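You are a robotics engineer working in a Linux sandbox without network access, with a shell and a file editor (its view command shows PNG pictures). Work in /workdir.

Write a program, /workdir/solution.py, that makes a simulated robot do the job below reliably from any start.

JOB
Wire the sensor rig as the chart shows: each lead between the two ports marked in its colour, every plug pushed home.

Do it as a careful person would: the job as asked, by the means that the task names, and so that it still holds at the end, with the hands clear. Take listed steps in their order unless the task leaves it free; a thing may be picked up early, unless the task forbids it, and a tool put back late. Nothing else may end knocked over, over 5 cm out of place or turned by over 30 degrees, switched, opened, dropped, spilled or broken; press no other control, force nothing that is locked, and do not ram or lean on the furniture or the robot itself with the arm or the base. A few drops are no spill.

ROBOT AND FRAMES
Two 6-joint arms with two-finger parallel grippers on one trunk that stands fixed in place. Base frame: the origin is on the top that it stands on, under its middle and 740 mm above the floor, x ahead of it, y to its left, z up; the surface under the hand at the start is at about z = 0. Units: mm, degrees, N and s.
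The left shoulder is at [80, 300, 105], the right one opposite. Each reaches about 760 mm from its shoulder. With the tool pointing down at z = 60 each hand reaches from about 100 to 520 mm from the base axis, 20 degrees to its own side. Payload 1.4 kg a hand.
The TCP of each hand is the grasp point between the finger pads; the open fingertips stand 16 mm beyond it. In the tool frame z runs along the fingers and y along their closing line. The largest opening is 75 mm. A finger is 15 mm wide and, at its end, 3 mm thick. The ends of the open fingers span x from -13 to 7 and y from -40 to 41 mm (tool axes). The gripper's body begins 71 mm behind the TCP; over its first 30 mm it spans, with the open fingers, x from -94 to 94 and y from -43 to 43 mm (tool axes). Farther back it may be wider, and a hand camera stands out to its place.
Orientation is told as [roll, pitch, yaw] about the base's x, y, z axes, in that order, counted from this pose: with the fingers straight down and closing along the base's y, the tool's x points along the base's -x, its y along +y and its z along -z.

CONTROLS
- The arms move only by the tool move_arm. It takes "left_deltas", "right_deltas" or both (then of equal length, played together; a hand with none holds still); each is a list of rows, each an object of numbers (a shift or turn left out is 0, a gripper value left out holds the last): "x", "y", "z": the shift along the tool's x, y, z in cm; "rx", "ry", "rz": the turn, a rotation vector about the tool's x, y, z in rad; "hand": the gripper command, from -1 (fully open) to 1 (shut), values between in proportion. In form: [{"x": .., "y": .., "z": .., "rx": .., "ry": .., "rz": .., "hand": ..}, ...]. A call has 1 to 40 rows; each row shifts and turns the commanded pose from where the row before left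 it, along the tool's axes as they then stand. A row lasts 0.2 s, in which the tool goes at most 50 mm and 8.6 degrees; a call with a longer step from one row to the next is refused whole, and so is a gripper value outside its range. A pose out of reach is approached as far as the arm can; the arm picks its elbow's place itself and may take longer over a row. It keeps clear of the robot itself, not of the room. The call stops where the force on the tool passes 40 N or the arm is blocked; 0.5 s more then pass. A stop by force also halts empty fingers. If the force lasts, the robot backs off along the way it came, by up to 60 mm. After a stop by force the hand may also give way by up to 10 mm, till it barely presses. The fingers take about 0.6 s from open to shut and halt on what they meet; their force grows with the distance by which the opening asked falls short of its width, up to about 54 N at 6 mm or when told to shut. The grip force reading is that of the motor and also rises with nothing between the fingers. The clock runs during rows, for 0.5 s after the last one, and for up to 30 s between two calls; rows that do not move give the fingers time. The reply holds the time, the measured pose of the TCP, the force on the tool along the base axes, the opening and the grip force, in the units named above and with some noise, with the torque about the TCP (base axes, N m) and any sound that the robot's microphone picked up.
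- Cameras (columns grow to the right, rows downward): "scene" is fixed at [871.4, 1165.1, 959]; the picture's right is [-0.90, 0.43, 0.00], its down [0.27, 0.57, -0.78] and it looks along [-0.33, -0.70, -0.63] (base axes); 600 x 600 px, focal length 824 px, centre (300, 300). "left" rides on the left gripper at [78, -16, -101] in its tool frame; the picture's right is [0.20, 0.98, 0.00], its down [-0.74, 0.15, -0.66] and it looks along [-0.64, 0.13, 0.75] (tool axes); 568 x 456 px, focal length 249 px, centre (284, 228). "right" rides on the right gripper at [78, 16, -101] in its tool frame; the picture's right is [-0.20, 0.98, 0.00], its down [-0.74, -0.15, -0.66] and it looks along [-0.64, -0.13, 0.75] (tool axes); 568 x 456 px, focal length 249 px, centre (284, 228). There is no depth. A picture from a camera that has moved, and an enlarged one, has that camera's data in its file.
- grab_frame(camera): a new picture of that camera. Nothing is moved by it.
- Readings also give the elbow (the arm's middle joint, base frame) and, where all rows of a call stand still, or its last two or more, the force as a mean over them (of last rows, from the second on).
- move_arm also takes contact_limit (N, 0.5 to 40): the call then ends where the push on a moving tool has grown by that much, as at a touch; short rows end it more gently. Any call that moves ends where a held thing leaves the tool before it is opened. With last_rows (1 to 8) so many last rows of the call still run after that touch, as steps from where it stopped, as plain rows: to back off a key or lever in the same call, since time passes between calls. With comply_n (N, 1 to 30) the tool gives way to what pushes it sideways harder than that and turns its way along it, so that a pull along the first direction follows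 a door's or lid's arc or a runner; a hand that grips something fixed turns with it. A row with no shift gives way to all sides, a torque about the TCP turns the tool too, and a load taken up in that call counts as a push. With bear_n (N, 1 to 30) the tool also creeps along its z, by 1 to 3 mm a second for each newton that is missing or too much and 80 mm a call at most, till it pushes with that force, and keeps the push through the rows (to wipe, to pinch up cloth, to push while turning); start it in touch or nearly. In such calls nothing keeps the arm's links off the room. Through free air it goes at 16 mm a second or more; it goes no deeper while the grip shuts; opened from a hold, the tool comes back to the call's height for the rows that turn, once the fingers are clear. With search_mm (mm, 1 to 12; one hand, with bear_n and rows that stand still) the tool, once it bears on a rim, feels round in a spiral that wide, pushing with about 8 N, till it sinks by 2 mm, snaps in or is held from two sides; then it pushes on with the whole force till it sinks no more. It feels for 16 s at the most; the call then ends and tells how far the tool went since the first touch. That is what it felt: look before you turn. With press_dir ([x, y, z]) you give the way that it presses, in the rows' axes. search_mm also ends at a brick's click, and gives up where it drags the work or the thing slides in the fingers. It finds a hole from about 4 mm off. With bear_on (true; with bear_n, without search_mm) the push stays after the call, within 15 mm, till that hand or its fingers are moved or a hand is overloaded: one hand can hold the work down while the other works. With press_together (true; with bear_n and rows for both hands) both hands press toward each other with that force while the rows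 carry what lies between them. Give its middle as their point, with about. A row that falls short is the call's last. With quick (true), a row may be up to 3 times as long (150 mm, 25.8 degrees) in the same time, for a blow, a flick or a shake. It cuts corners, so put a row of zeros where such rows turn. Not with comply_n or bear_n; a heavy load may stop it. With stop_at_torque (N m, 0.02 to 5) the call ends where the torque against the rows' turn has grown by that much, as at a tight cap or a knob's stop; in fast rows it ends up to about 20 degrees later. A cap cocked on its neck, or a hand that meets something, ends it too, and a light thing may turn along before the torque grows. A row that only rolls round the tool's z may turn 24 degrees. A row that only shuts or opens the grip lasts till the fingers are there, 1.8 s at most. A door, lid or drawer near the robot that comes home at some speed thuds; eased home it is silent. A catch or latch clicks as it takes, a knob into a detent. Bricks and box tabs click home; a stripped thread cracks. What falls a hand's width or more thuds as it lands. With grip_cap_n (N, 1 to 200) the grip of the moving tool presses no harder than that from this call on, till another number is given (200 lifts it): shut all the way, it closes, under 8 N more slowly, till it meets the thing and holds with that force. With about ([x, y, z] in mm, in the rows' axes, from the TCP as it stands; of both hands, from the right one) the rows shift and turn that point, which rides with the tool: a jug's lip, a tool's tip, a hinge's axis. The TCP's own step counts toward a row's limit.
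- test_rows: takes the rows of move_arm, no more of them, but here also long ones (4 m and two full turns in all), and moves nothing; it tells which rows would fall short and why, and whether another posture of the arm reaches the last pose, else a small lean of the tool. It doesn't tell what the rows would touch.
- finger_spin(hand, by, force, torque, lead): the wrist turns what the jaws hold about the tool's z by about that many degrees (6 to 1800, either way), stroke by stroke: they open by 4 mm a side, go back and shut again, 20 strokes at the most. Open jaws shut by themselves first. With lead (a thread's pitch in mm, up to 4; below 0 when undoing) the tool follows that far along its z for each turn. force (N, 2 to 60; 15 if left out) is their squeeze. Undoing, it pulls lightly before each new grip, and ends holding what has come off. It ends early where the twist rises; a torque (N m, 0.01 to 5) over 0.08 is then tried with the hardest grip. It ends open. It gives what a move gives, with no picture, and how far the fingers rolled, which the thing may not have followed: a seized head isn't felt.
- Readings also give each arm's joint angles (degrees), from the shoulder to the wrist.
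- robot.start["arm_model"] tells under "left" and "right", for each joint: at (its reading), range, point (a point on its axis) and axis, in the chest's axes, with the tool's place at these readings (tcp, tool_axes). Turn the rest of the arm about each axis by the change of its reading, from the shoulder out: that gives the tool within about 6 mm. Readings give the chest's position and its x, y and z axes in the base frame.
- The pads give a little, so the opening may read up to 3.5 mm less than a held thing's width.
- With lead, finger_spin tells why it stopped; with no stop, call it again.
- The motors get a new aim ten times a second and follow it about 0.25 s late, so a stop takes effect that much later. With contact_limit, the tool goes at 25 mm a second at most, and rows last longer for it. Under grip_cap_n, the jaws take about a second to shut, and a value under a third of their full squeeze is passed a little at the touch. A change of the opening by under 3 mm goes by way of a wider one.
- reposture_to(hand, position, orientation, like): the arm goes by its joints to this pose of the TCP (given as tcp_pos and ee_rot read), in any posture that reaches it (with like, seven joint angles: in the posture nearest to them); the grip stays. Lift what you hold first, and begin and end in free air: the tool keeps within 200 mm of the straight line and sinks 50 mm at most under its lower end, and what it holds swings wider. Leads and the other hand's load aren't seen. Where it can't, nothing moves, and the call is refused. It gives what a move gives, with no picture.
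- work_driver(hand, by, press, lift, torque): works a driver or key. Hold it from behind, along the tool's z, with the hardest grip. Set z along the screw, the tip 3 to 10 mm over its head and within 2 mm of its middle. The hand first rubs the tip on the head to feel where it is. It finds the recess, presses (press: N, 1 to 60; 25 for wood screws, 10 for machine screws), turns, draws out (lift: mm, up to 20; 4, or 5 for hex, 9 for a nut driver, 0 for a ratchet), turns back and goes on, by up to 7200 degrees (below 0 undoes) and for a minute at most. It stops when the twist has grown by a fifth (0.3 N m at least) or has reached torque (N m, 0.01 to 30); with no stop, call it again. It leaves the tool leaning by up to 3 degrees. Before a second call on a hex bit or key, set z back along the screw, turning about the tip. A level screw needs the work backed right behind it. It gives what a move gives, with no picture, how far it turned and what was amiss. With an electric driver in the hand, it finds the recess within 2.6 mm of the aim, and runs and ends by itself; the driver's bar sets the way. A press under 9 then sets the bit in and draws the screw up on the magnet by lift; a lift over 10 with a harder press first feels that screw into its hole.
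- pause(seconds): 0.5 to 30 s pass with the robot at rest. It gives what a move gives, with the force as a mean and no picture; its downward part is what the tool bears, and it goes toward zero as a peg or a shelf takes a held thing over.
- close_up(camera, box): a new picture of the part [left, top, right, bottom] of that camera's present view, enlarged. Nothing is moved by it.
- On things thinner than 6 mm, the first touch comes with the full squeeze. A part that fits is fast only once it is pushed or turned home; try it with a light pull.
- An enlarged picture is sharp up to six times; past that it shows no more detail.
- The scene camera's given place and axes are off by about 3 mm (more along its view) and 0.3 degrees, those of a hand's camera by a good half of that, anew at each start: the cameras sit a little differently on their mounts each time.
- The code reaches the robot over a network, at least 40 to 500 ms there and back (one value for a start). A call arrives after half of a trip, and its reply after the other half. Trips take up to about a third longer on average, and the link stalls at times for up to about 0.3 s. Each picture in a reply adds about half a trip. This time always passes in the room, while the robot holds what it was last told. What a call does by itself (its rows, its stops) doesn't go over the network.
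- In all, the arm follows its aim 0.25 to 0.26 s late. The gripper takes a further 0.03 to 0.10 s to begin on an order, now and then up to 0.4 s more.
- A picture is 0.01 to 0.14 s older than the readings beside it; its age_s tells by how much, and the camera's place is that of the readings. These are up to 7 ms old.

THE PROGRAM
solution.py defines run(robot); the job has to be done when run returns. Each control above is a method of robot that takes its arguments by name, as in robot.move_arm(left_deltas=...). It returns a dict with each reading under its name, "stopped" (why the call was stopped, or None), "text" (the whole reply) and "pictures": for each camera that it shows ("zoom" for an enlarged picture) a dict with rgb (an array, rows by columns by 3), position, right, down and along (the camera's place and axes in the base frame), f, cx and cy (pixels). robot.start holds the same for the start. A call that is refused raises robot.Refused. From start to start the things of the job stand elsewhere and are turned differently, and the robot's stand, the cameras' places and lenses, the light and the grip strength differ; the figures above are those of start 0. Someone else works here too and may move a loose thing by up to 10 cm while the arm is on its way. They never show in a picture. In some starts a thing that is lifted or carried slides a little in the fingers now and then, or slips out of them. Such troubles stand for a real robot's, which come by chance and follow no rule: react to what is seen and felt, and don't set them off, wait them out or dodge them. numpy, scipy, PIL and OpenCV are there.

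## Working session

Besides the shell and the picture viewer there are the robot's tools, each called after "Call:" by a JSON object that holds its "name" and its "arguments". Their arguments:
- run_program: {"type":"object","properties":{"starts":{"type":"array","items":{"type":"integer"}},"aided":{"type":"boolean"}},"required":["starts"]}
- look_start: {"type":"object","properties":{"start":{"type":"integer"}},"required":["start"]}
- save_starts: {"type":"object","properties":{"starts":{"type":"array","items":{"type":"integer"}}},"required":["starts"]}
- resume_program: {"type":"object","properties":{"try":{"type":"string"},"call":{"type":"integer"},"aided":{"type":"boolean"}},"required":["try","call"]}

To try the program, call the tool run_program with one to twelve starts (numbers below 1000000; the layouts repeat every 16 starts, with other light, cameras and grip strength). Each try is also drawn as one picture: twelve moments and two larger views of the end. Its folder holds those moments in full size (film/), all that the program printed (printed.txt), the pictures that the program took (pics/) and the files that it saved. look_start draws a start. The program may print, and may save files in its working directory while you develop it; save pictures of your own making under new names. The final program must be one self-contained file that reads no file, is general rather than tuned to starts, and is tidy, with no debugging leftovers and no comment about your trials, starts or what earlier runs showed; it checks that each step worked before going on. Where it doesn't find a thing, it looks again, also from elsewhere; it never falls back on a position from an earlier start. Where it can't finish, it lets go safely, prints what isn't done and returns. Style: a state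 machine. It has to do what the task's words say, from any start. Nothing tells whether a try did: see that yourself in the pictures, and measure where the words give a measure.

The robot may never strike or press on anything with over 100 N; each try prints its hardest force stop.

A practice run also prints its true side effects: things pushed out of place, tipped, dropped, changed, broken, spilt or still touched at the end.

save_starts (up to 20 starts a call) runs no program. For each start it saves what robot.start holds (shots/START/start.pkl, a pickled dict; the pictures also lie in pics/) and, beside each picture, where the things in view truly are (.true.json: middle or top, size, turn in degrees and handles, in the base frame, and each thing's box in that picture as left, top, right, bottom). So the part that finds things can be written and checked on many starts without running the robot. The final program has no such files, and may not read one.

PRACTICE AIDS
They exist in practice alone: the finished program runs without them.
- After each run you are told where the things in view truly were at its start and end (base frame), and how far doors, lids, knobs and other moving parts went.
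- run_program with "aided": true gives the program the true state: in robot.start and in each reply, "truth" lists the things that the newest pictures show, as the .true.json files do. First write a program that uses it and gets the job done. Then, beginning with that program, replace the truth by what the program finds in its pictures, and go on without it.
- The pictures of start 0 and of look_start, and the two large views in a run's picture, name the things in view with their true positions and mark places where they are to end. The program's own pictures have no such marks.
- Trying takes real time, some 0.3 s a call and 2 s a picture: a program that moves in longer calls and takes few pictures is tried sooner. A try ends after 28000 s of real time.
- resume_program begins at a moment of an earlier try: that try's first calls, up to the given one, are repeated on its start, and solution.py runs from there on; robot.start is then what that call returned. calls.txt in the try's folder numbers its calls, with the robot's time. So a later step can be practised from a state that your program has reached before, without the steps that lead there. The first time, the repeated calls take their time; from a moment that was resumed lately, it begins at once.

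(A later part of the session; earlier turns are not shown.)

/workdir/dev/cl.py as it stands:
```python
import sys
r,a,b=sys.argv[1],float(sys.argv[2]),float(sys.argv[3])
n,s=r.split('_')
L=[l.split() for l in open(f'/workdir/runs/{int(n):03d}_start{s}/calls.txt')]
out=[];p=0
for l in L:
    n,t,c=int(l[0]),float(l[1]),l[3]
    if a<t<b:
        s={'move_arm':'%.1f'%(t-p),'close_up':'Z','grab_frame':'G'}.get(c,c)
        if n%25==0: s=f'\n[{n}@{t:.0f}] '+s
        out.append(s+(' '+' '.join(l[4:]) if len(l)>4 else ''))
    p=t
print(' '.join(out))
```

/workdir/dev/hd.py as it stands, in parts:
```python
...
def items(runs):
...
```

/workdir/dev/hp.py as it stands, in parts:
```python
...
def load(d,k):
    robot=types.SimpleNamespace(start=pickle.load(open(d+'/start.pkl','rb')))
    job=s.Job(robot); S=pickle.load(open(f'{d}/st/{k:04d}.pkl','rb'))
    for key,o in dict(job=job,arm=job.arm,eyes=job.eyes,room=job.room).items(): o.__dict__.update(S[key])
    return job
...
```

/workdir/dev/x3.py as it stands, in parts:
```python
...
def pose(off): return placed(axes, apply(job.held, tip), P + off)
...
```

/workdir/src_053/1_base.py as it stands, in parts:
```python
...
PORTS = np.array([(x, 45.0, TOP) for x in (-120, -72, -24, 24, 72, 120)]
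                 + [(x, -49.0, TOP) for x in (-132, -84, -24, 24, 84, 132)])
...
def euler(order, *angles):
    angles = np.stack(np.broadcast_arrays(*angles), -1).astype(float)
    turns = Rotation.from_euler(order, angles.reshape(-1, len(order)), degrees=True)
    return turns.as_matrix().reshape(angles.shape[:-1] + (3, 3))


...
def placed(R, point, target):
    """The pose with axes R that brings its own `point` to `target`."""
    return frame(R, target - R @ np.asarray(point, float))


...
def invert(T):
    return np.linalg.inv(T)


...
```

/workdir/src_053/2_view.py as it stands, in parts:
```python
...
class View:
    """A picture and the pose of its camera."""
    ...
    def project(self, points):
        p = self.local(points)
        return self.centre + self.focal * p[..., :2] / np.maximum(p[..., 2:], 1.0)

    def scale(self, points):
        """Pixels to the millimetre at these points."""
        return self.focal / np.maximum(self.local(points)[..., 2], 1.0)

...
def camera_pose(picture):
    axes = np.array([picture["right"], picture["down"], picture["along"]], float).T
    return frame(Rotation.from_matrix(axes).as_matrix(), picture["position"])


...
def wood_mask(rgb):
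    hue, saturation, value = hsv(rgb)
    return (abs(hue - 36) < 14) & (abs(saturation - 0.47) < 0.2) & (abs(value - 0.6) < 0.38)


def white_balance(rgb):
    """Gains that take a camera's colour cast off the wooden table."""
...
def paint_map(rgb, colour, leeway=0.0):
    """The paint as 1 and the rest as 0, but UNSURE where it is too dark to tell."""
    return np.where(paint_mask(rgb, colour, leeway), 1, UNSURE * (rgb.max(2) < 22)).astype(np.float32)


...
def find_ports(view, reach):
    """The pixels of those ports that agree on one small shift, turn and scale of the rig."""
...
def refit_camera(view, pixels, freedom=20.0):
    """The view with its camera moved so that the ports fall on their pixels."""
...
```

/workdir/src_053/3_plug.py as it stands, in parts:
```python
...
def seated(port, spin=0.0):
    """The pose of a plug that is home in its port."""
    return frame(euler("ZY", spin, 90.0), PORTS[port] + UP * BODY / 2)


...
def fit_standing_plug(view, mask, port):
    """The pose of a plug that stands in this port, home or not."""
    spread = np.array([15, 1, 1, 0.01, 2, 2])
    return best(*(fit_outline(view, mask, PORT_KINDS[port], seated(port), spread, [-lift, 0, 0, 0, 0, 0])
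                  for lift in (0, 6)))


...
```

```bash
cd /workdir/runs; ls 053_start157 053_start157/film; ls 053_start157/pics | wc -l; ls 053_start157/pics | head -8;  ls 053_start157/pics | tail -8; cat 053_start157/pics/$(ls 053_start157/pics | grep json | tail -1) | head -c 700; echo; python3 ../dev/cl.py 53_157 380 700
```

```text
053_start157:
calls.txt
film
film.png
pics
printed.txt
solution.py

053_start157/film:
00_0s.png
01_54s.png
02_104s.png
03_172s.png
04_269s.png
05_424s.png
06_587s.png
07_771s.png
08_951s.png
09_1179s.png
10_1453s.png
11_1750s.png
700
000_left.json
000_left.png
000_right.json
000_right.png
000_scene.json
000_scene.png
004_left.json
004_left.png
993_left.json
993_left.png
995_left.json
995_left.png
997_left.json
997_left.png
999_left.json
999_left.png
{"position": [327.3, 476.3, 221.5], "right": [-0.8323, 0.5519, -0.0514], "down": [0.3395, 0.5809, 0.7398], "along": [0.4382, 0.5983, -0.6708], "f": 248.9, "cx": 284.0, "cy": 228.0, "age_s": 0.116}
1.8 0.8 1.0 1.2 3.3 1.0 1.0 1.0 6.1 Z 4.3 Z 1.8 0.8 1.0 1.2 3.6 1.0 1.0 1.0 6.1 Z 4.4 Z 
[275@424] 2.1 0.8 1.0 1.2 3.1 1.0 1.0 1.0 6.0 Z 2.0 0.8 1.0 1.2 Z 6.3 1.5 0.8 0.8 0.8 1.6 0.8 1.0 1.2 1.1 
[300@462] 1.0 1.0 1.0 1.1 0.8 0.7 1.3 1.8 Z 3.1 Z 2.1 1.6 0.8 0.8 0.8 7.6 1.0 1.2 Z 5.1 G Z Z 4.1 
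[325@498] Z 1.8 0.8 1.0 1.2 Z 2.8 1.6 0.8 0.8 1.3 2.4 1.0 0.9 1.2 0.8 1.0 1.0 0.8 1.0 0.8 1.3 0.8 2.2 Z 
[350@529] 3.4 Z 2.1 1.6 0.8 0.8 4.9 1.0 1.2 Z 3.3 G Z Z Z Z 2.8 G Z Z 5.1 Z 2.1 0.8 1.0 
[375@560] 1.2 Z 3.6 1.2 reposture_to 0.8 1.0 3.2 G Z 5.5 Z 1.9 0.7 1.0 1.3 Z 4.2 1.6 0.8 0.8 1.8 1.0 0.8 0.9 
[400@594] 0.7 1.0 1.0 1.0 1.5 1.3 2.2 Z 3.6 Z 2.2 1.6 0.8 0.8 0.8 8.8 1.0 1.2 Z Z Z 7.5 Z 3.1 0.8 
[425@636] 1.0 1.0 0.8 1.6 0.8 1.0 1.0 0.8 1.6 0.8 1.0 1.0 0.8 4.0 G Z 6.8 Z 4.3 Z 3.4 Z 2.8 0.8 1.0 
[450@673] 1.0 1.0 1.5 0.8 1.0 1.0 1.0 1.6 0.8 1.0 1.0 0.8 5.1 G Z Z 2.1 G 2.6 G 2.4 G 2.9
```

View /workdir/runs/053_start157/film.png

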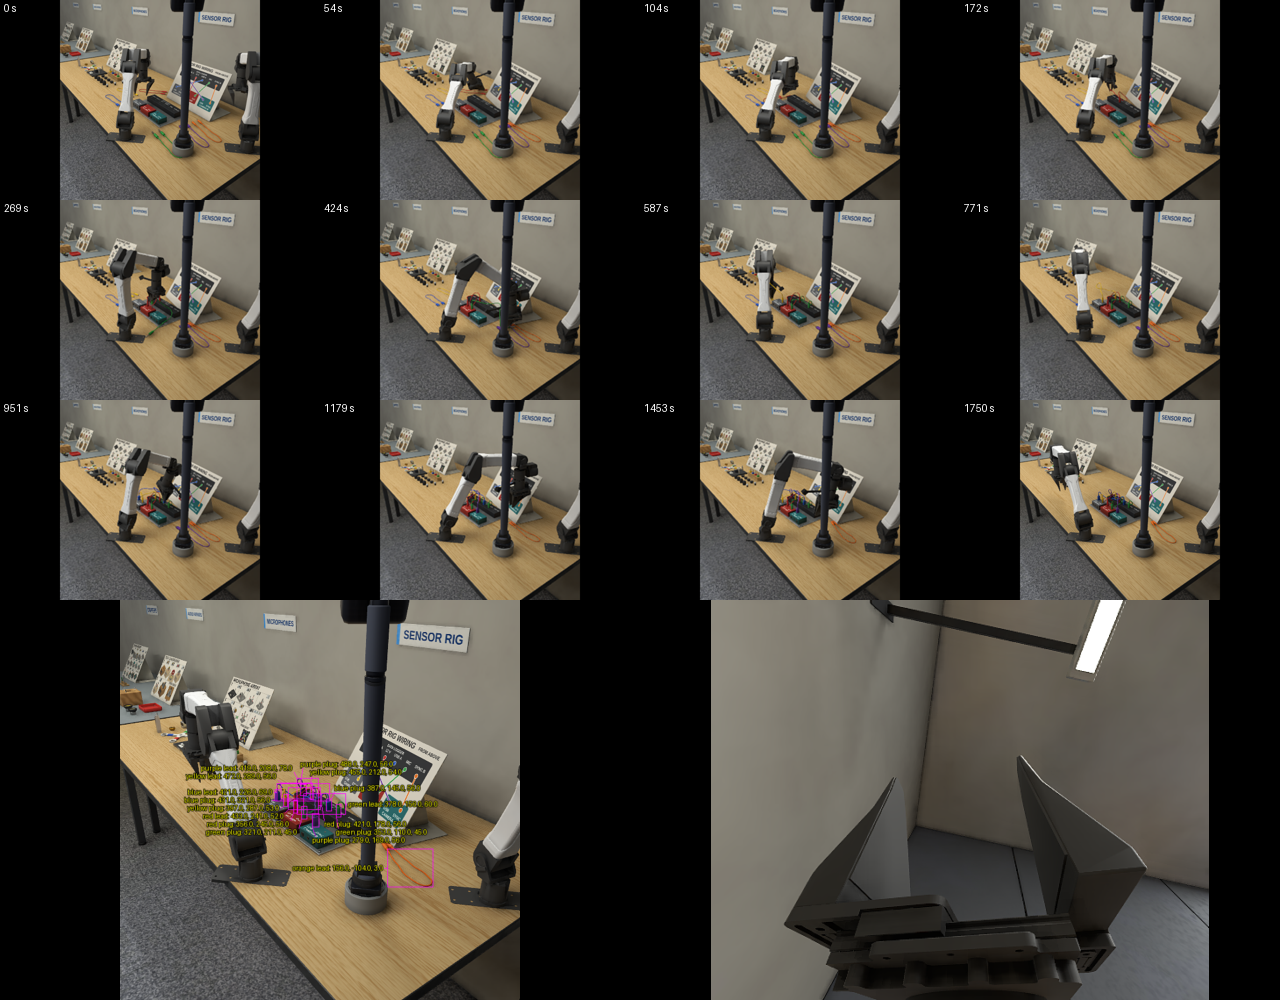

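```bash
cd /workdir/runs; python3 ../dev/cl.py 53_157 700 780;  python3 ../dev/cl.py 53_157 1080 1560; cat > ../dev/pm.py <<'E'
import sys,glob,cv2,numpy as np
cols,h=int(sys.argv[1]),int(sys.argv[2]); ims=[]
for a in sys.argv[3:]:
    r,ns=a.split(':'); n,s=r.split('_')
    for k in ns.split(','):
        for f in sorted(glob.glob(f'/workdir/runs/{int(n):03d}_start{s}/pics/{int(k):03d}_*.png')):
            im=cv2.imread(f); im=cv2.resize(im,(int(h*1.245),h),interpolation=cv2.INTER_AREA)
            cv2.putText(im,f'{s}:{f.split("/")[-1][:-4]}',(3,14),0,0.5,(255,255,255),1); ims.append(im)
while len(ims)%cols: ims.append(ims[0]*0)
cv2.imwrite('/workdir/v/a.png',np.vstack([np.hstack(ims[i:i+cols]) for i in range(0,len(ims),cols)]))
E
ls 053_start157/pics | grep png | sort -n | awk -F_ '$1>410 && $1<500' | tr '\n' ' '
```

```text
Z 
[475@707] 6.4 Z 4.7 G Z Z 2.1 G 2.5 G 2.3 G 2.9 G Z 6.5 Z 3.0 Z 1.9 0.8 1.0 1.0 0.8 4.6 
[500@742] G Z Z 2.0 G 2.5 G 2.3 G 2.9 G Z 2.6 G 2.7 G 2.7 G 2.5 G 2.3 G 2.5 G 2.7 
[525@771] G Z Z 3.4 Z 1.8 0.8 1.0
7.3 Z 2.1 1.4 0.8 
[750@1089] 0.8 18.2 2.3 1.0 1.2 Z Z 4.1 G Z 6.9 Z 6.8 G Z Z 2.1 G Z 2.7 G 2.3 G 3.0 G 
[775@1143] 2.5 G 2.7 G 2.7 G 2.5 G 2.3 G 2.6 G 2.7 G Z Z 4.0 G Z 7.8 Z 7.1 G Z Z 
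[800@1182] 2.1 G 2.5 G 2.4 G 3.0 G Z 7.2 Z 8.8 Z 4.6 G Z Z 2.2 G 2.5 G 2.3 G 2.9 G 
[825@1222] Z 6.9 Z 6.8 G Z Z 2.0 G Z 2.6 G 2.3 G 2.9 G Z 7.9 Z 7.2 G Z Z 2.1 G 
[850@1267] 2.6 G 2.3 G 3.0 G Z 7.9 Z 9.0 Z 1.8 0.8 1.0 1.0 0.8 4.6 G Z Z 2.0 G 2.5 G 2.3 
[875@1307] G 2.9 G 2.5 G 2.7 G 2.7 G 2.5 G 2.3 G 2.5 G 2.8 G Z Z 4.0 G 2.7 G 2.3 G 
[900@1342] 3.6 G 2.7 G 2.8 G 5.2 G 5.5 G 2.3 G 3.4 G 2.7 G Z Z 4.0 G 2.7 G 2.3 G 3.5 
[925@1380] G 2.7 G 2.7 G 5.1 G 5.5 G 2.3 G 3.1 G 2.7 G Z Z 4.0 G 2.7 G 2.3 G 3.5 G 
[950@1421] 2.8 G 2.8 G 5.2 G 5.6 G 2.4 G 3.1 G 2.7 G Z Z 4.1 G 2.8 G 2.4 G 3.6 G 2.8 
[975@1459] G 2.8 G 5.0 G Z 5.6 G 2.3 G 3.1 G 2.7 G Z Z 4.0 G 2.7 G 2.3 G 3.5 G 2.7 
[1000@1498] G 2.7 G 5.1 G 5.5 G 2.3 G 3.1 G 2.7 G 2.7 Z Z Z Z Z Z Z Z Z Z 3.4 
[1025@1528] Z Z Z 2.7 Z Z 4.1 Z Z 2.4 1.8 0.8 0.8 2.4 1.3 2.4 0.8 1.2 2.2 1.8 0.8 0.8
411_left.png 412_zoom.png 413_zoom.png 415_zoom.png 421_zoom.png 428_left.png 429_zoom.png 431_zoom.png 436_zoom.png 453_zoom.png 455_zoom.png 465_zoom.png 466_zoom.png 467_zoom.png 469_zoom.png 486_left.png 487_zoom.png 490_zoom.png 492_zoom.png 494_zoom.png 
```

```bash
cd /workdir/runs; ls 053_start157/pics | grep png | sort -n | awk -F_ '$1>494 && $1<905' | sed 's/.png//' | tr '\n' ' '; python3 ../dev/pm.py 4 280 53_157:421,428,429,431,436,453,455,465,466,467,469,486,487,490,492,494
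```

```text
511_left 512_zoom 513_zoom 515_left 518_left 520_left 522_left 523_zoom 525_zoom 527_left 528_zoom 529_zoom 531_left 533_left 535_left 537_left 538_zoom 540_zoom 543_zoom 550_left 551_zoom 552_zoom 554_left 556_left 558_left 560_left 561_zoom 563_left 565_left 567_left 569_left 571_left 573_left 576_left 577_zoom 578_zoom 580_zoom 585_zoom 606_zoom 608_zoom 618_zoom 620_left 621_zoom 623_zoom 630_left 631_zoom 633_zoom 638_zoom 659_zoom 674_zoom 680_zoom 683_left 684_zoom 686_zoom 691_zoom 710_zoom 712_zoom 722_zoom 723_zoom 724_zoom 726_zoom 731_zoom 749_zoom 751_zoom 760_zoom 761_zoom 763_left 764_zoom 766_zoom 776_zoom 781_zoom 801_zoom 803_zoom 812_zoom 813_zoom 816_left 817_zoom 819_zoom 821_left 822_zoom 823_zoom 825_left 826_zoom 828_left 830_left 832_left 834_left 836_left 838_left 840_left 842_left 844_left 846_left 847_zoom 848_zoom 850_left 851_zoom 853_zoom 856_left 857_zoom 858_zoom 860_left 862_left 864_left 866_left 867_zoom 869_zoom 871_zoom 873_left 874_zoom 875_zoom 877_left 879_left 881_left 883_left 884_zoom 886_zoom 888_left 889_zoom 890_zoom 892_left 893_zoom 895_left 898_left 900_left 901_zoom 903_zoom 
```

View /workdir/v/a.png

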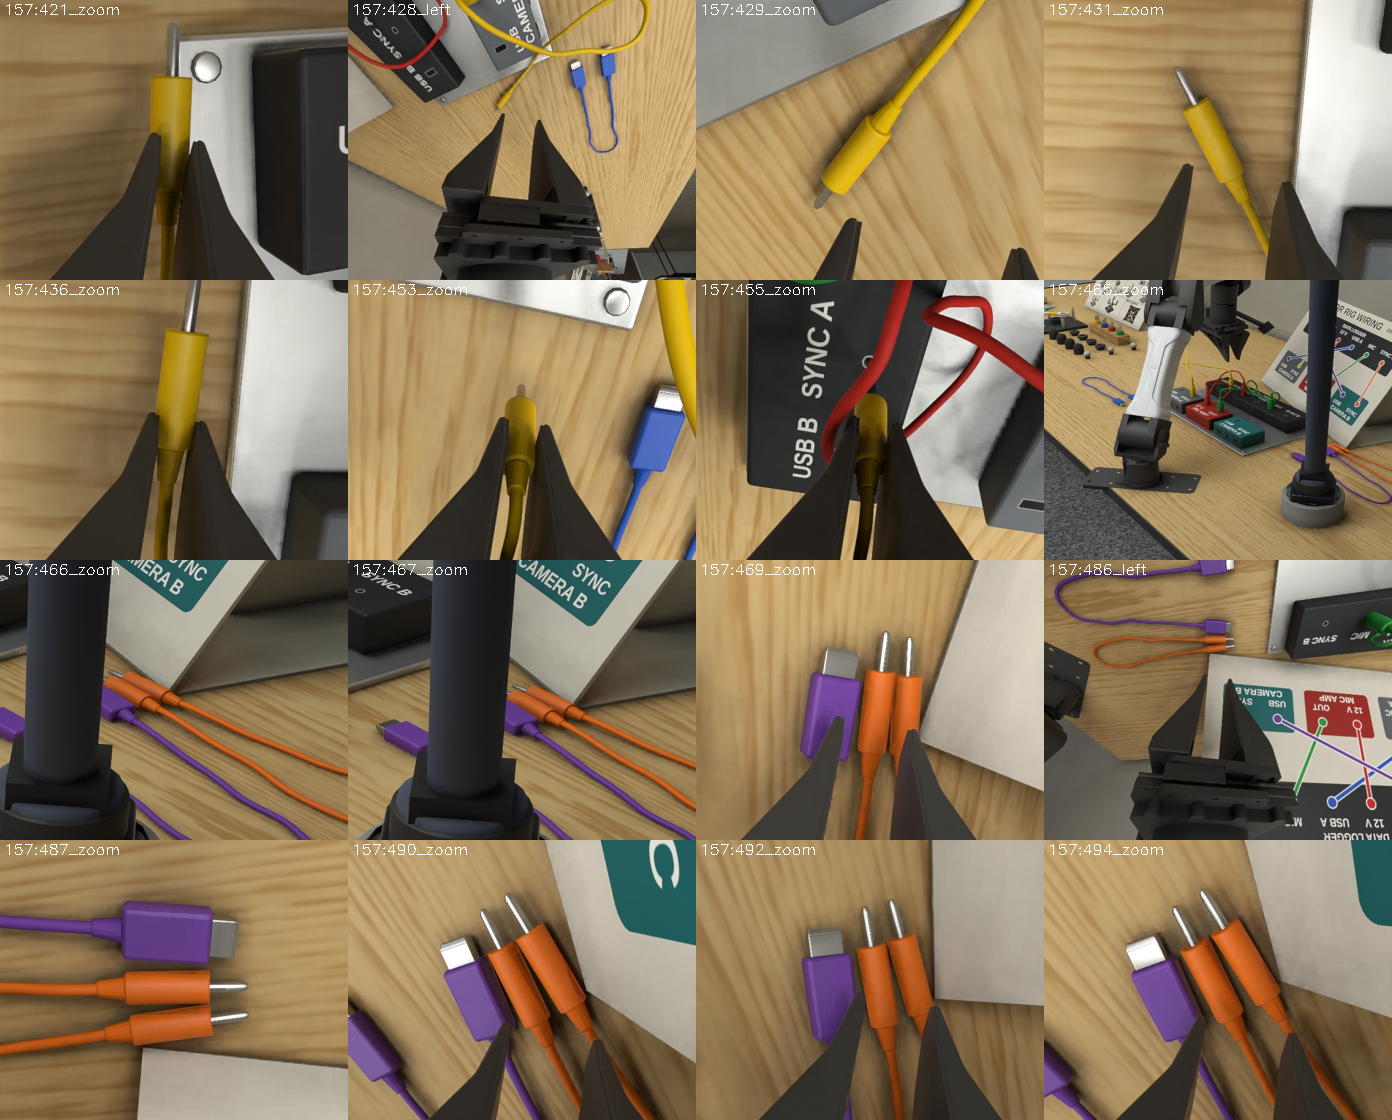

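```bash
cd /workdir/runs; ls 053_start157/pics | grep png | sort -n | awk -F_ '$1>904 && $1<1010' | sed 's/.png//' | tr '\n' ' '; python3 ../dev/pm.py 4 280 53_157:512,523,525,540,543,551,817,819,851,853,869,886,903,917,919,921,923,928,930,931
```

```text
905_left 906_zoom 907_zoom 909_left 911_left 913_left 915_left 916_zoom 918_zoom 920_zoom 927_left 928_zoom 929_zoom 931_left 933_left 935_left 938_left 940_left 942_left 944_left 946_left 948_left 950_left 952_left 953_zoom 954_zoom 956_left 958_left 960_left 962_left 964_left 966_left 968_left 970_left 972_left 974_left 976_left 977_zoom 978_zoom 980_left 982_left 984_left 987_left 989_left 991_left 993_left 995_left 997_left 999_left 1001_left 1002_zoom 1003_zoom 1005_left 1007_left 1009_left 
```

View /workdir/v/a.png

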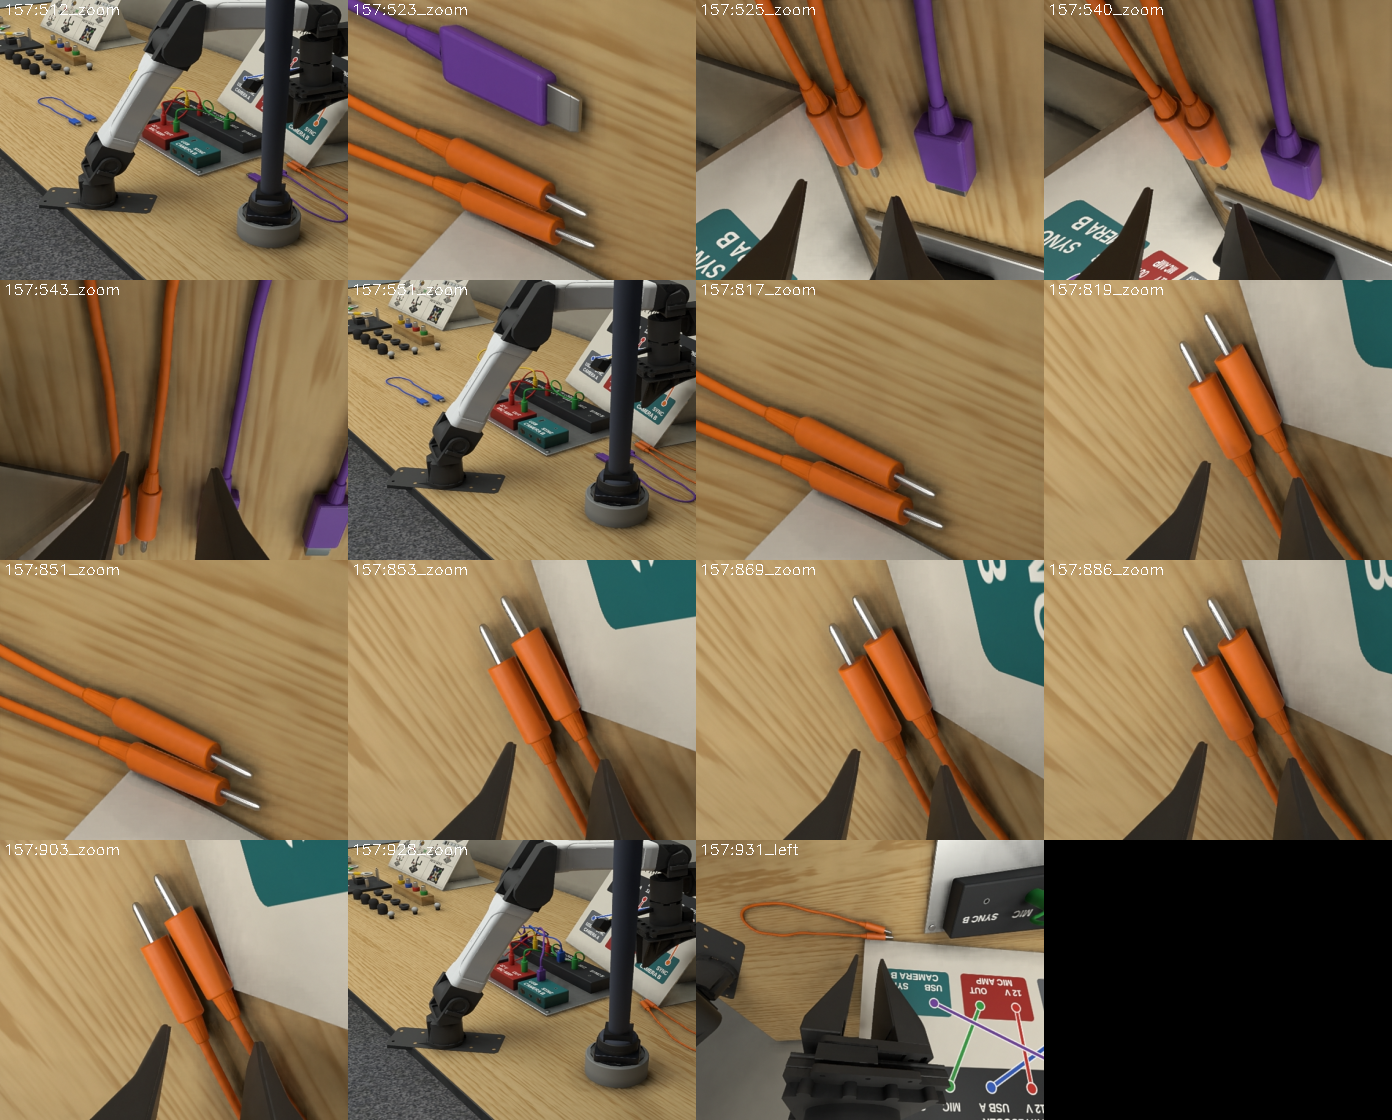

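```bash
cd /workdir/dev; cat > fin.py <<'E'
import sys,glob,json,cv2,numpy as np
sys.path.insert(0,'/workdir'); import solution as s
from PIL import Image
np.set_printoptions(precision=1,suppress=True)
tiles=[]
for st in (144,145,147,149,150,151,152,153,154,155,159):
    d=f'/workdir/runs/053_start{st}/pics/'
    fs=sorted(glob.glob(d+'*_zoom.png'),key=lambda f:int(f.split('/')[-1].split('_')[0]))
    J=lambda f: json.load(open(f[:-4]+'.json'))
    sc=J(d+'000_scene.png'); g=s.white_balance(np.array(Image.open(d+'000_scene.png').convert('RGB')))
    p0=np.array([418.3,176,40]) if st%16 in (5,6,8,11,15) else np.array([488.8,246,40])
    rig=s.placed(s.euler('Z',-135.),s.PORTS[0],p0); pose=s.invert(rig)@s.camera_pose(sc)
    def V(f,pose):
        j=J(f); return s.View(cv2.transform(np.array(Image.open(f).convert('RGB')),np.diag(g)),pose,j['f'],(j['cx']-.5,j['cy']-.5))
    fs=[f for f in fs if np.allclose(J(f)['position'],sc['position'],atol=1)]
    v=V(fs[0],pose); px=s.find_ports(v,20.)
    if len(px)>=5: pose=s.refit_camera(v,px,6.).pose
    out=[]
    for port,col in [(5,'orange'),(11,'orange')]+{149:[(2,'red')],155:[(2,'red')],153:[(1,'yellow')]}.get(st,[]):
        vs=[V(f,pose) for f in fs[-12:]]
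        v=min(vs,key=lambda v:np.linalg.norm(v.project(s.PORTS[port]+20*s.UP)-v.size/2))
        fit=s.fit_standing_plug(v,s.paint_map(v.rgb,col),port)
        out.append(f'{col}{port}: q {fit.quality:.2f} lift {fit.pose[2,3]-s.seated(port)[2,3]:.1f}')
        c=v.project(s.PORTS[port]+15*s.UP); r=int(32*v.scale(s.PORTS[port]))
        t=cv2.resize(cv2.getRectSubPix(v.rgb,(2*r,2*r),tuple(map(float,c))),(230,230),interpolation=cv2.INTER_AREA)[...,::-1].copy()
        cv2.putText(t,f'{st} p{port}',(3,14),0,.5,(255,255,255),1); tiles.append(t)
    print(st,len(px),fs[-1].split('/')[-1],*out,sep=' | ')
while len(tiles)%5: tiles.append(tiles[0]*0)
cv2.imwrite('/workdir/v/a.png',np.vstack([np.hstack(tiles[i:i+5]) for i in range(0,len(tiles),5)]))
E
python3 fin.py; cd ../runs; wc -c 053_start*/printed.txt | head -12
```

```text
144 | 12 | 1055_zoom.png | orange5: q 0.92 lift -0.4 | orange11: q 0.50 lift -1.2
145 | 6 | 1701_zoom.png | orange5: q 0.37 lift -0.2 | orange11: q 0.00 lift 0.0
147 | 12 | 1067_zoom.png | orange5: q 0.00 lift 0.0 | orange11: q 0.00 lift 0.0
149 | 12 | 1075_zoom.png | orange5: q 0.37 lift -0.6 | orange11: q 0.39 lift -0.6 | red2: q 0.34 lift 0.3
150 | 12 | 776_zoom.png | orange5: q 0.54 lift -0.2 | orange11: q 0.88 lift -0.1
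151 | 12 | 855_zoom.png | orange5: q 0.49 lift -0.5 | orange11: q 0.50 lift -0.3
152 | 12 | 996_zoom.png | orange5: q 0.80 lift -0.0 | orange11: q 0.96 lift -0.3
153 | 12 | 1125_zoom.png | orange5: q 0.49 lift -0.3 | orange11: q 0.50 lift 0.4 | yellow1: q 0.30 lift -0.6
154 | 12 | 1108_zoom.png | orange5: q 0.93 lift -0.3 | orange11: q 0.84 lift -0.3
155 | 9 | 761_zoom.png | orange5: q 0.68 lift -0.5 | orange11: q 0.00 lift 0.0 | red2: q 0.00 lift 0.0
159 | 12 | 776_zoom.png | orange5: q 0.75 lift 0.2 | orange11: q 0.81 lift 0.1
 0 053_start144/printed.txt
 0 053_start145/printed.txt
 0 053_start147/printed.txt
 0 053_start149/printed.txt
 0 053_start150/printed.txt
 0 053_start151/printed.txt
 0 053_start152/printed.txt
 0 053_start153/printed.txt
 0 053_start154/printed.txt
 0 053_start155/printed.txt
99 053_start157/printed.txt
 0 053_start159/printed.txt
```

View /workdir/v/a.png

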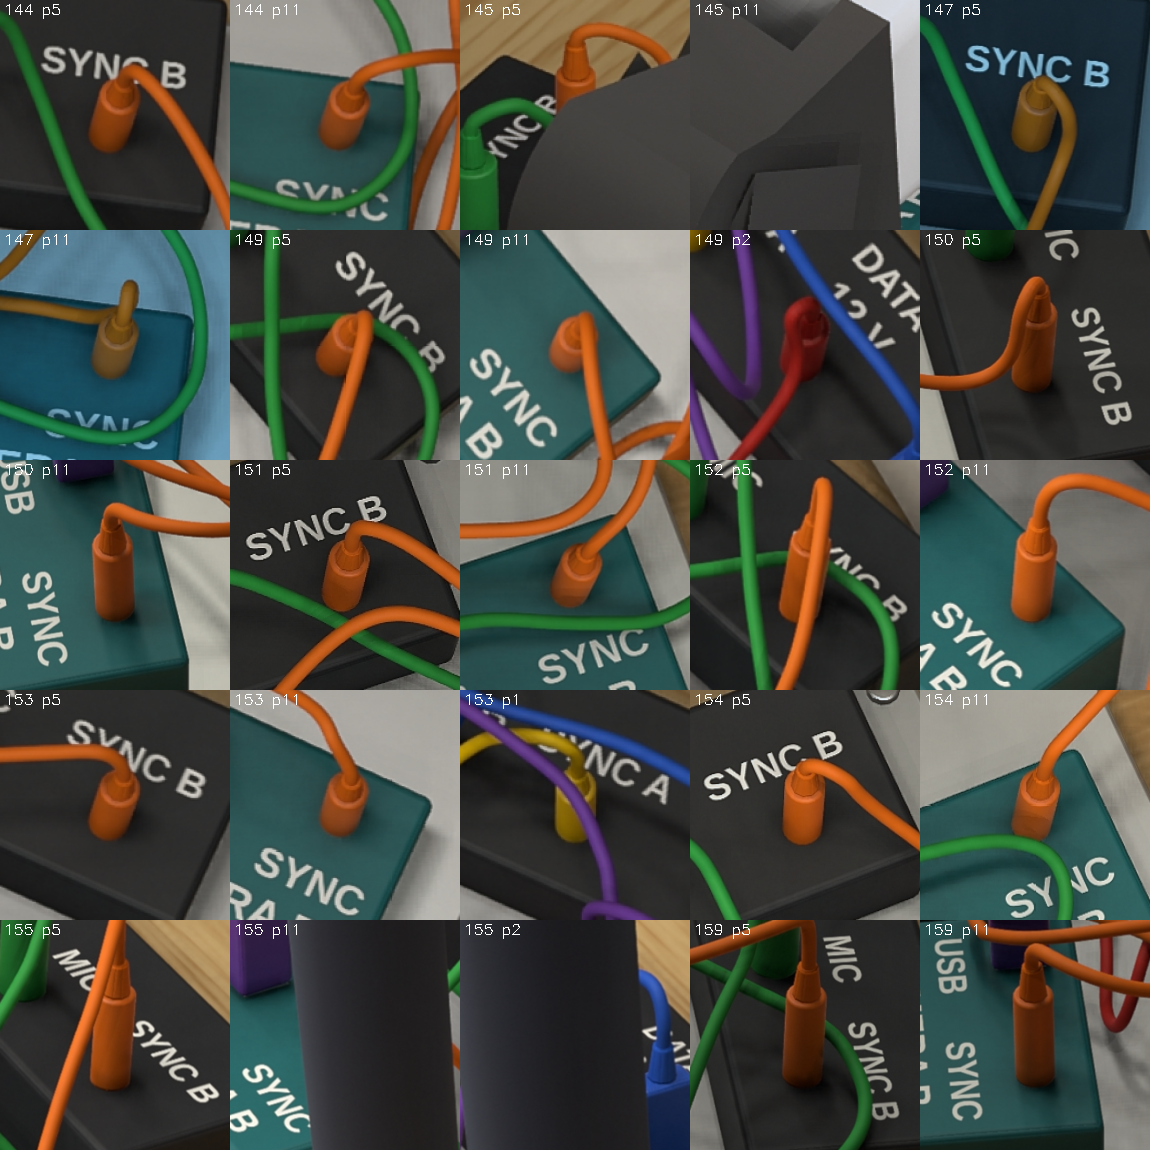

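```bash
cd /workdir/runs; a=$(ls 053_start145/pics | grep zoom.png | sort -n | awk -F_ '$1>1701{print $1}' | head -11 | tr '\n' ',' | sed 's/,$//'); b=$(ls 053_start155/pics | grep zoom.png | sort -n | awk -F_ '$1>761{print $1}' | head -6 | tr '\n' ',' | sed 's/,$//'); echo $a $b; python3 ../dev/pm.py 5 230 53_145:$a 53_155:$b 53_147:0
cd /workdir; python3 - <<'E'
import glob,numpy as np,solution as s
from PIL import Image
np.set_printoptions(precision=2,suppress=True)
seen={}
for f in glob.glob('shots/*/pics/000_scene.png')+glob.glob('runs/053*/pics/000_scene.png'):
    st=int(f.split('/')[1].split('start')[-1]); seen[st]=f
print(len(seen))
for cam in ('scene','left'):
    G={st:s.white_balance(np.array(Image.open(f.replace('scene',cam)).convert('RGB'))) for st,f in seen.items()}
    print(cam,np.percentile([g.min() for g in G.values()],[0,5,25,50,100]),[(k,g) for k,g in G.items() if g.min()<0.78])
E
```

```text
1703,1704,1705,1706,1707,1708,1709,1710,1712,1713,1715 763,764,765,766,767,768
30
scene [0.9  0.91 0.95 0.97 1.  ] []
left [0.83 0.9  0.94 0.96 1.  ] []
```

View /workdir/v/a.png

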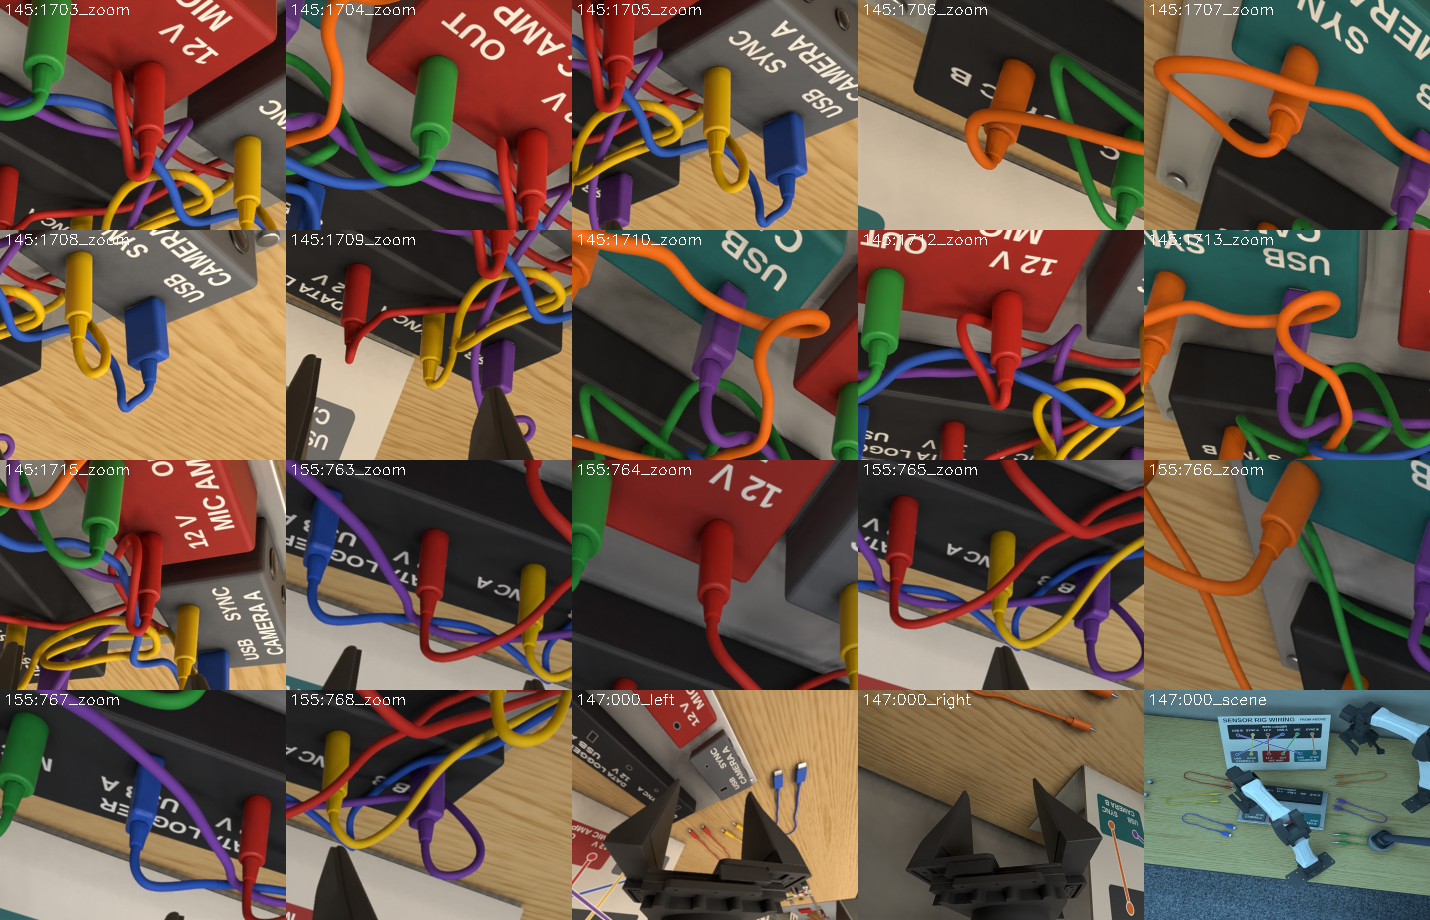

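Call:
{"name": "save_starts", "arguments": {"starts": [1000,1001,1002,1003,1004,1005,1006,1007,1008,1009,1010,1011,1012,1013,1014,1015,1016,1017,1018,1019]}}

```text
shots/1000: start.pkl, pics/000_scene.true.json, pics/000_right.true.json, pics/000_left.true.json
shots/1001: start.pkl, pics/000_scene.true.json, pics/000_right.true.json, pics/000_left.true.json
shots/1002: start.pkl, pics/000_scene.true.json, pics/000_right.true.json, pics/000_left.true.json
shots/1003: start.pkl, pics/000_scene.true.json, pics/000_right.true.json, pics/000_left.true.json
shots/1004: start.pkl, pics/000_scene.true.json, pics/000_right.true.json, pics/000_left.true.json
shots/1005: start.pkl, pics/000_scene.true.json, pics/000_right.true.json, pics/000_left.true.json
shots/1006: start.pkl, pics/000_scene.true.json, pics/000_right.true.json, pics/000_left.true.json
shots/1007: start.pkl, pics/000_scene.true.json, pics/000_right.true.json, pics/000_left.true.json
shots/1008: start.pkl, pics/000_scene.true.json, pics/000_right.true.json, pics/000_left.true.json
shots/1009: start.pkl, pics/000_scene.true.json, pics/000_right.true.json, pics/000_left.true.json
shots/1010: start.pkl, pics/000_scene.true.json, pics/000_right.true.json, pics/000_left.true.json
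shots/1011: start.pkl, pics/000_scene.true.json, pics/000_right.true.json, pics/000_left.true.json
shots/1012: start.pkl, pics/000_scene.true.json, pics/000_right.true.json, pics/000_left.true.json
shots/1013: start.pkl, pics/000_scene.true.json, pics/000_right.true.json, pics/000_left.true.json
shots/1014: start.pkl, pics/000_scene.true.json, pics/000_right.true.json, pics/000_left.true.json
shots/1015: start.pkl, pics/000_scene.true.json, pics/000_right.true.json, pics/000_left.true.json
shots/1016: start.pkl, pics/000_scene.true.json, pics/000_right.true.json, pics/000_left.true.json
shots/1017: start.pkl, pics/000_scene.true.json, pics/000_right.true.json, pics/000_left.true.json
shots/1018: start.pkl, pics/000_scene.true.json, pics/000_right.true.json, pics/000_left.true.json
shots/1019: start.pkl, pics/000_scene.true.json, pics/000_right.true.json, pics/000_left.true.json
```

```bash
cd /workdir; cat > dev/wb.py <<'E'
import sys,glob,pickle,numpy as np
sys.path.insert(0,'/workdir'); import solution as s
from PIL import Image
np.set_printoptions(precision=2,suppress=True)
def starts():
    P={}
    for f in glob.glob('/workdir/shots/*/start.pkl')+glob.glob('/workdir/runs/0[3-5]*/start.pkl'):
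        st=f.split('/')[3].split('start')[-1]
        if st.isdigit() and int(st) not in P:
            p=pickle.load(open(f,'rb'))['pictures']; P[int(st)]={c:np.array(p[c]['rgb']) for c in ('scene','left','right')}
    for f in glob.glob('/workdir/runs/053*/pics/000_scene.png'):
        P[int(f.split('/')[3].split('start')[-1])]={c:np.array(Image.open(f.replace('scene',c)).convert('RGB')) for c in ('scene','left','right')}
    return P
if __name__=='__main__':
    P=starts(); print(len(P))
    for cam in ('scene','left','right'):
        W={k:s.wood_mask(p[cam]).mean() for k,p in P.items()}; G={k:s.white_balance(p[cam]) for k,p in P.items()}
        print(cam,np.percentile(list(W.values()),[0,5,25,50,100]),[(k,round(float(W[k]),3),G[k]) for k in W if W[k]<0.12 or G[k].min()<0.86])
E
python3 dev/wb.py
```

```text
93
scene [0.   0.24 0.37 0.4  0.51] [(147, 0.002, array([1., 1., 1.]))]
left [0.24 0.25 0.38 0.4  0.49] [(3, 0.38, array([1.  , 0.92, 0.83])), (99, 0.395, array([1.  , 0.95, 0.84]))]
right [0.21 0.4  0.44 0.45 0.7 ] [(1010, 0.385, array([1.  , 0.99, 0.83])), (19, 0.698, array([0.81, 0.86, 1.  ])), (125, 0.4, array([1.  , 0.97, 0.86]))]
```

```bash
cd /workdir; cmp solution.py runs/053_start159/solution.py && echo "identical to the tested file"; python3 -m py_compile solution.py && echo compiles; wc -l solution.py; grep -nE "^(import|from) " solution.py; echo "-- leftovers:"; grep -niE "truth|cfg|pickle|\bopen\(|debug|TODO:|imwrite|start [0-9]" solution.py; echo "-- prints:"; grep -n "print(" solution.py; awk 'length>120' solution.py | wc -l
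```

```text
identical to the tested file
compiles
1953 solution.py
5:from the table, turns it upright in a light grip against a side wall of the rig,
13:from collections import Counter, namedtuple
14:from contextlib import suppress
15:from functools import cached_property
16:from itertools import product
18:import cv2
19:import numpy as np
20:from scipy.optimize import least_squares
21:from scipy.spatial.transform import Rotation
-- leftovers:
1519:        if not todo:
-- prints:
1454:            print("The right arm could not be parked.")
1473:        print("Not done: the rig was not found.")
1487:            print("Not done: the rig's ports were not seen well enough.")
1506:        print("Not done: the chart could not be read.")
1946:            print(f"Not done: the {colour} plug is not home in port {port + 1}.")
1948:            print("Not done: a plug was heard to come loose and was not found.")
0
```

```bash
cd /workdir && cmp solution.py final_053.txt && echo identical && python3 -c "import ast;ast.parse(open('solution.py').read());print('parses')" && wc -l solution.py && grep -nE "open\(|imwrite|\.save\(|truth|pickle" solution.py | head
```

```text
identical
parses
1953 solution.py
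```

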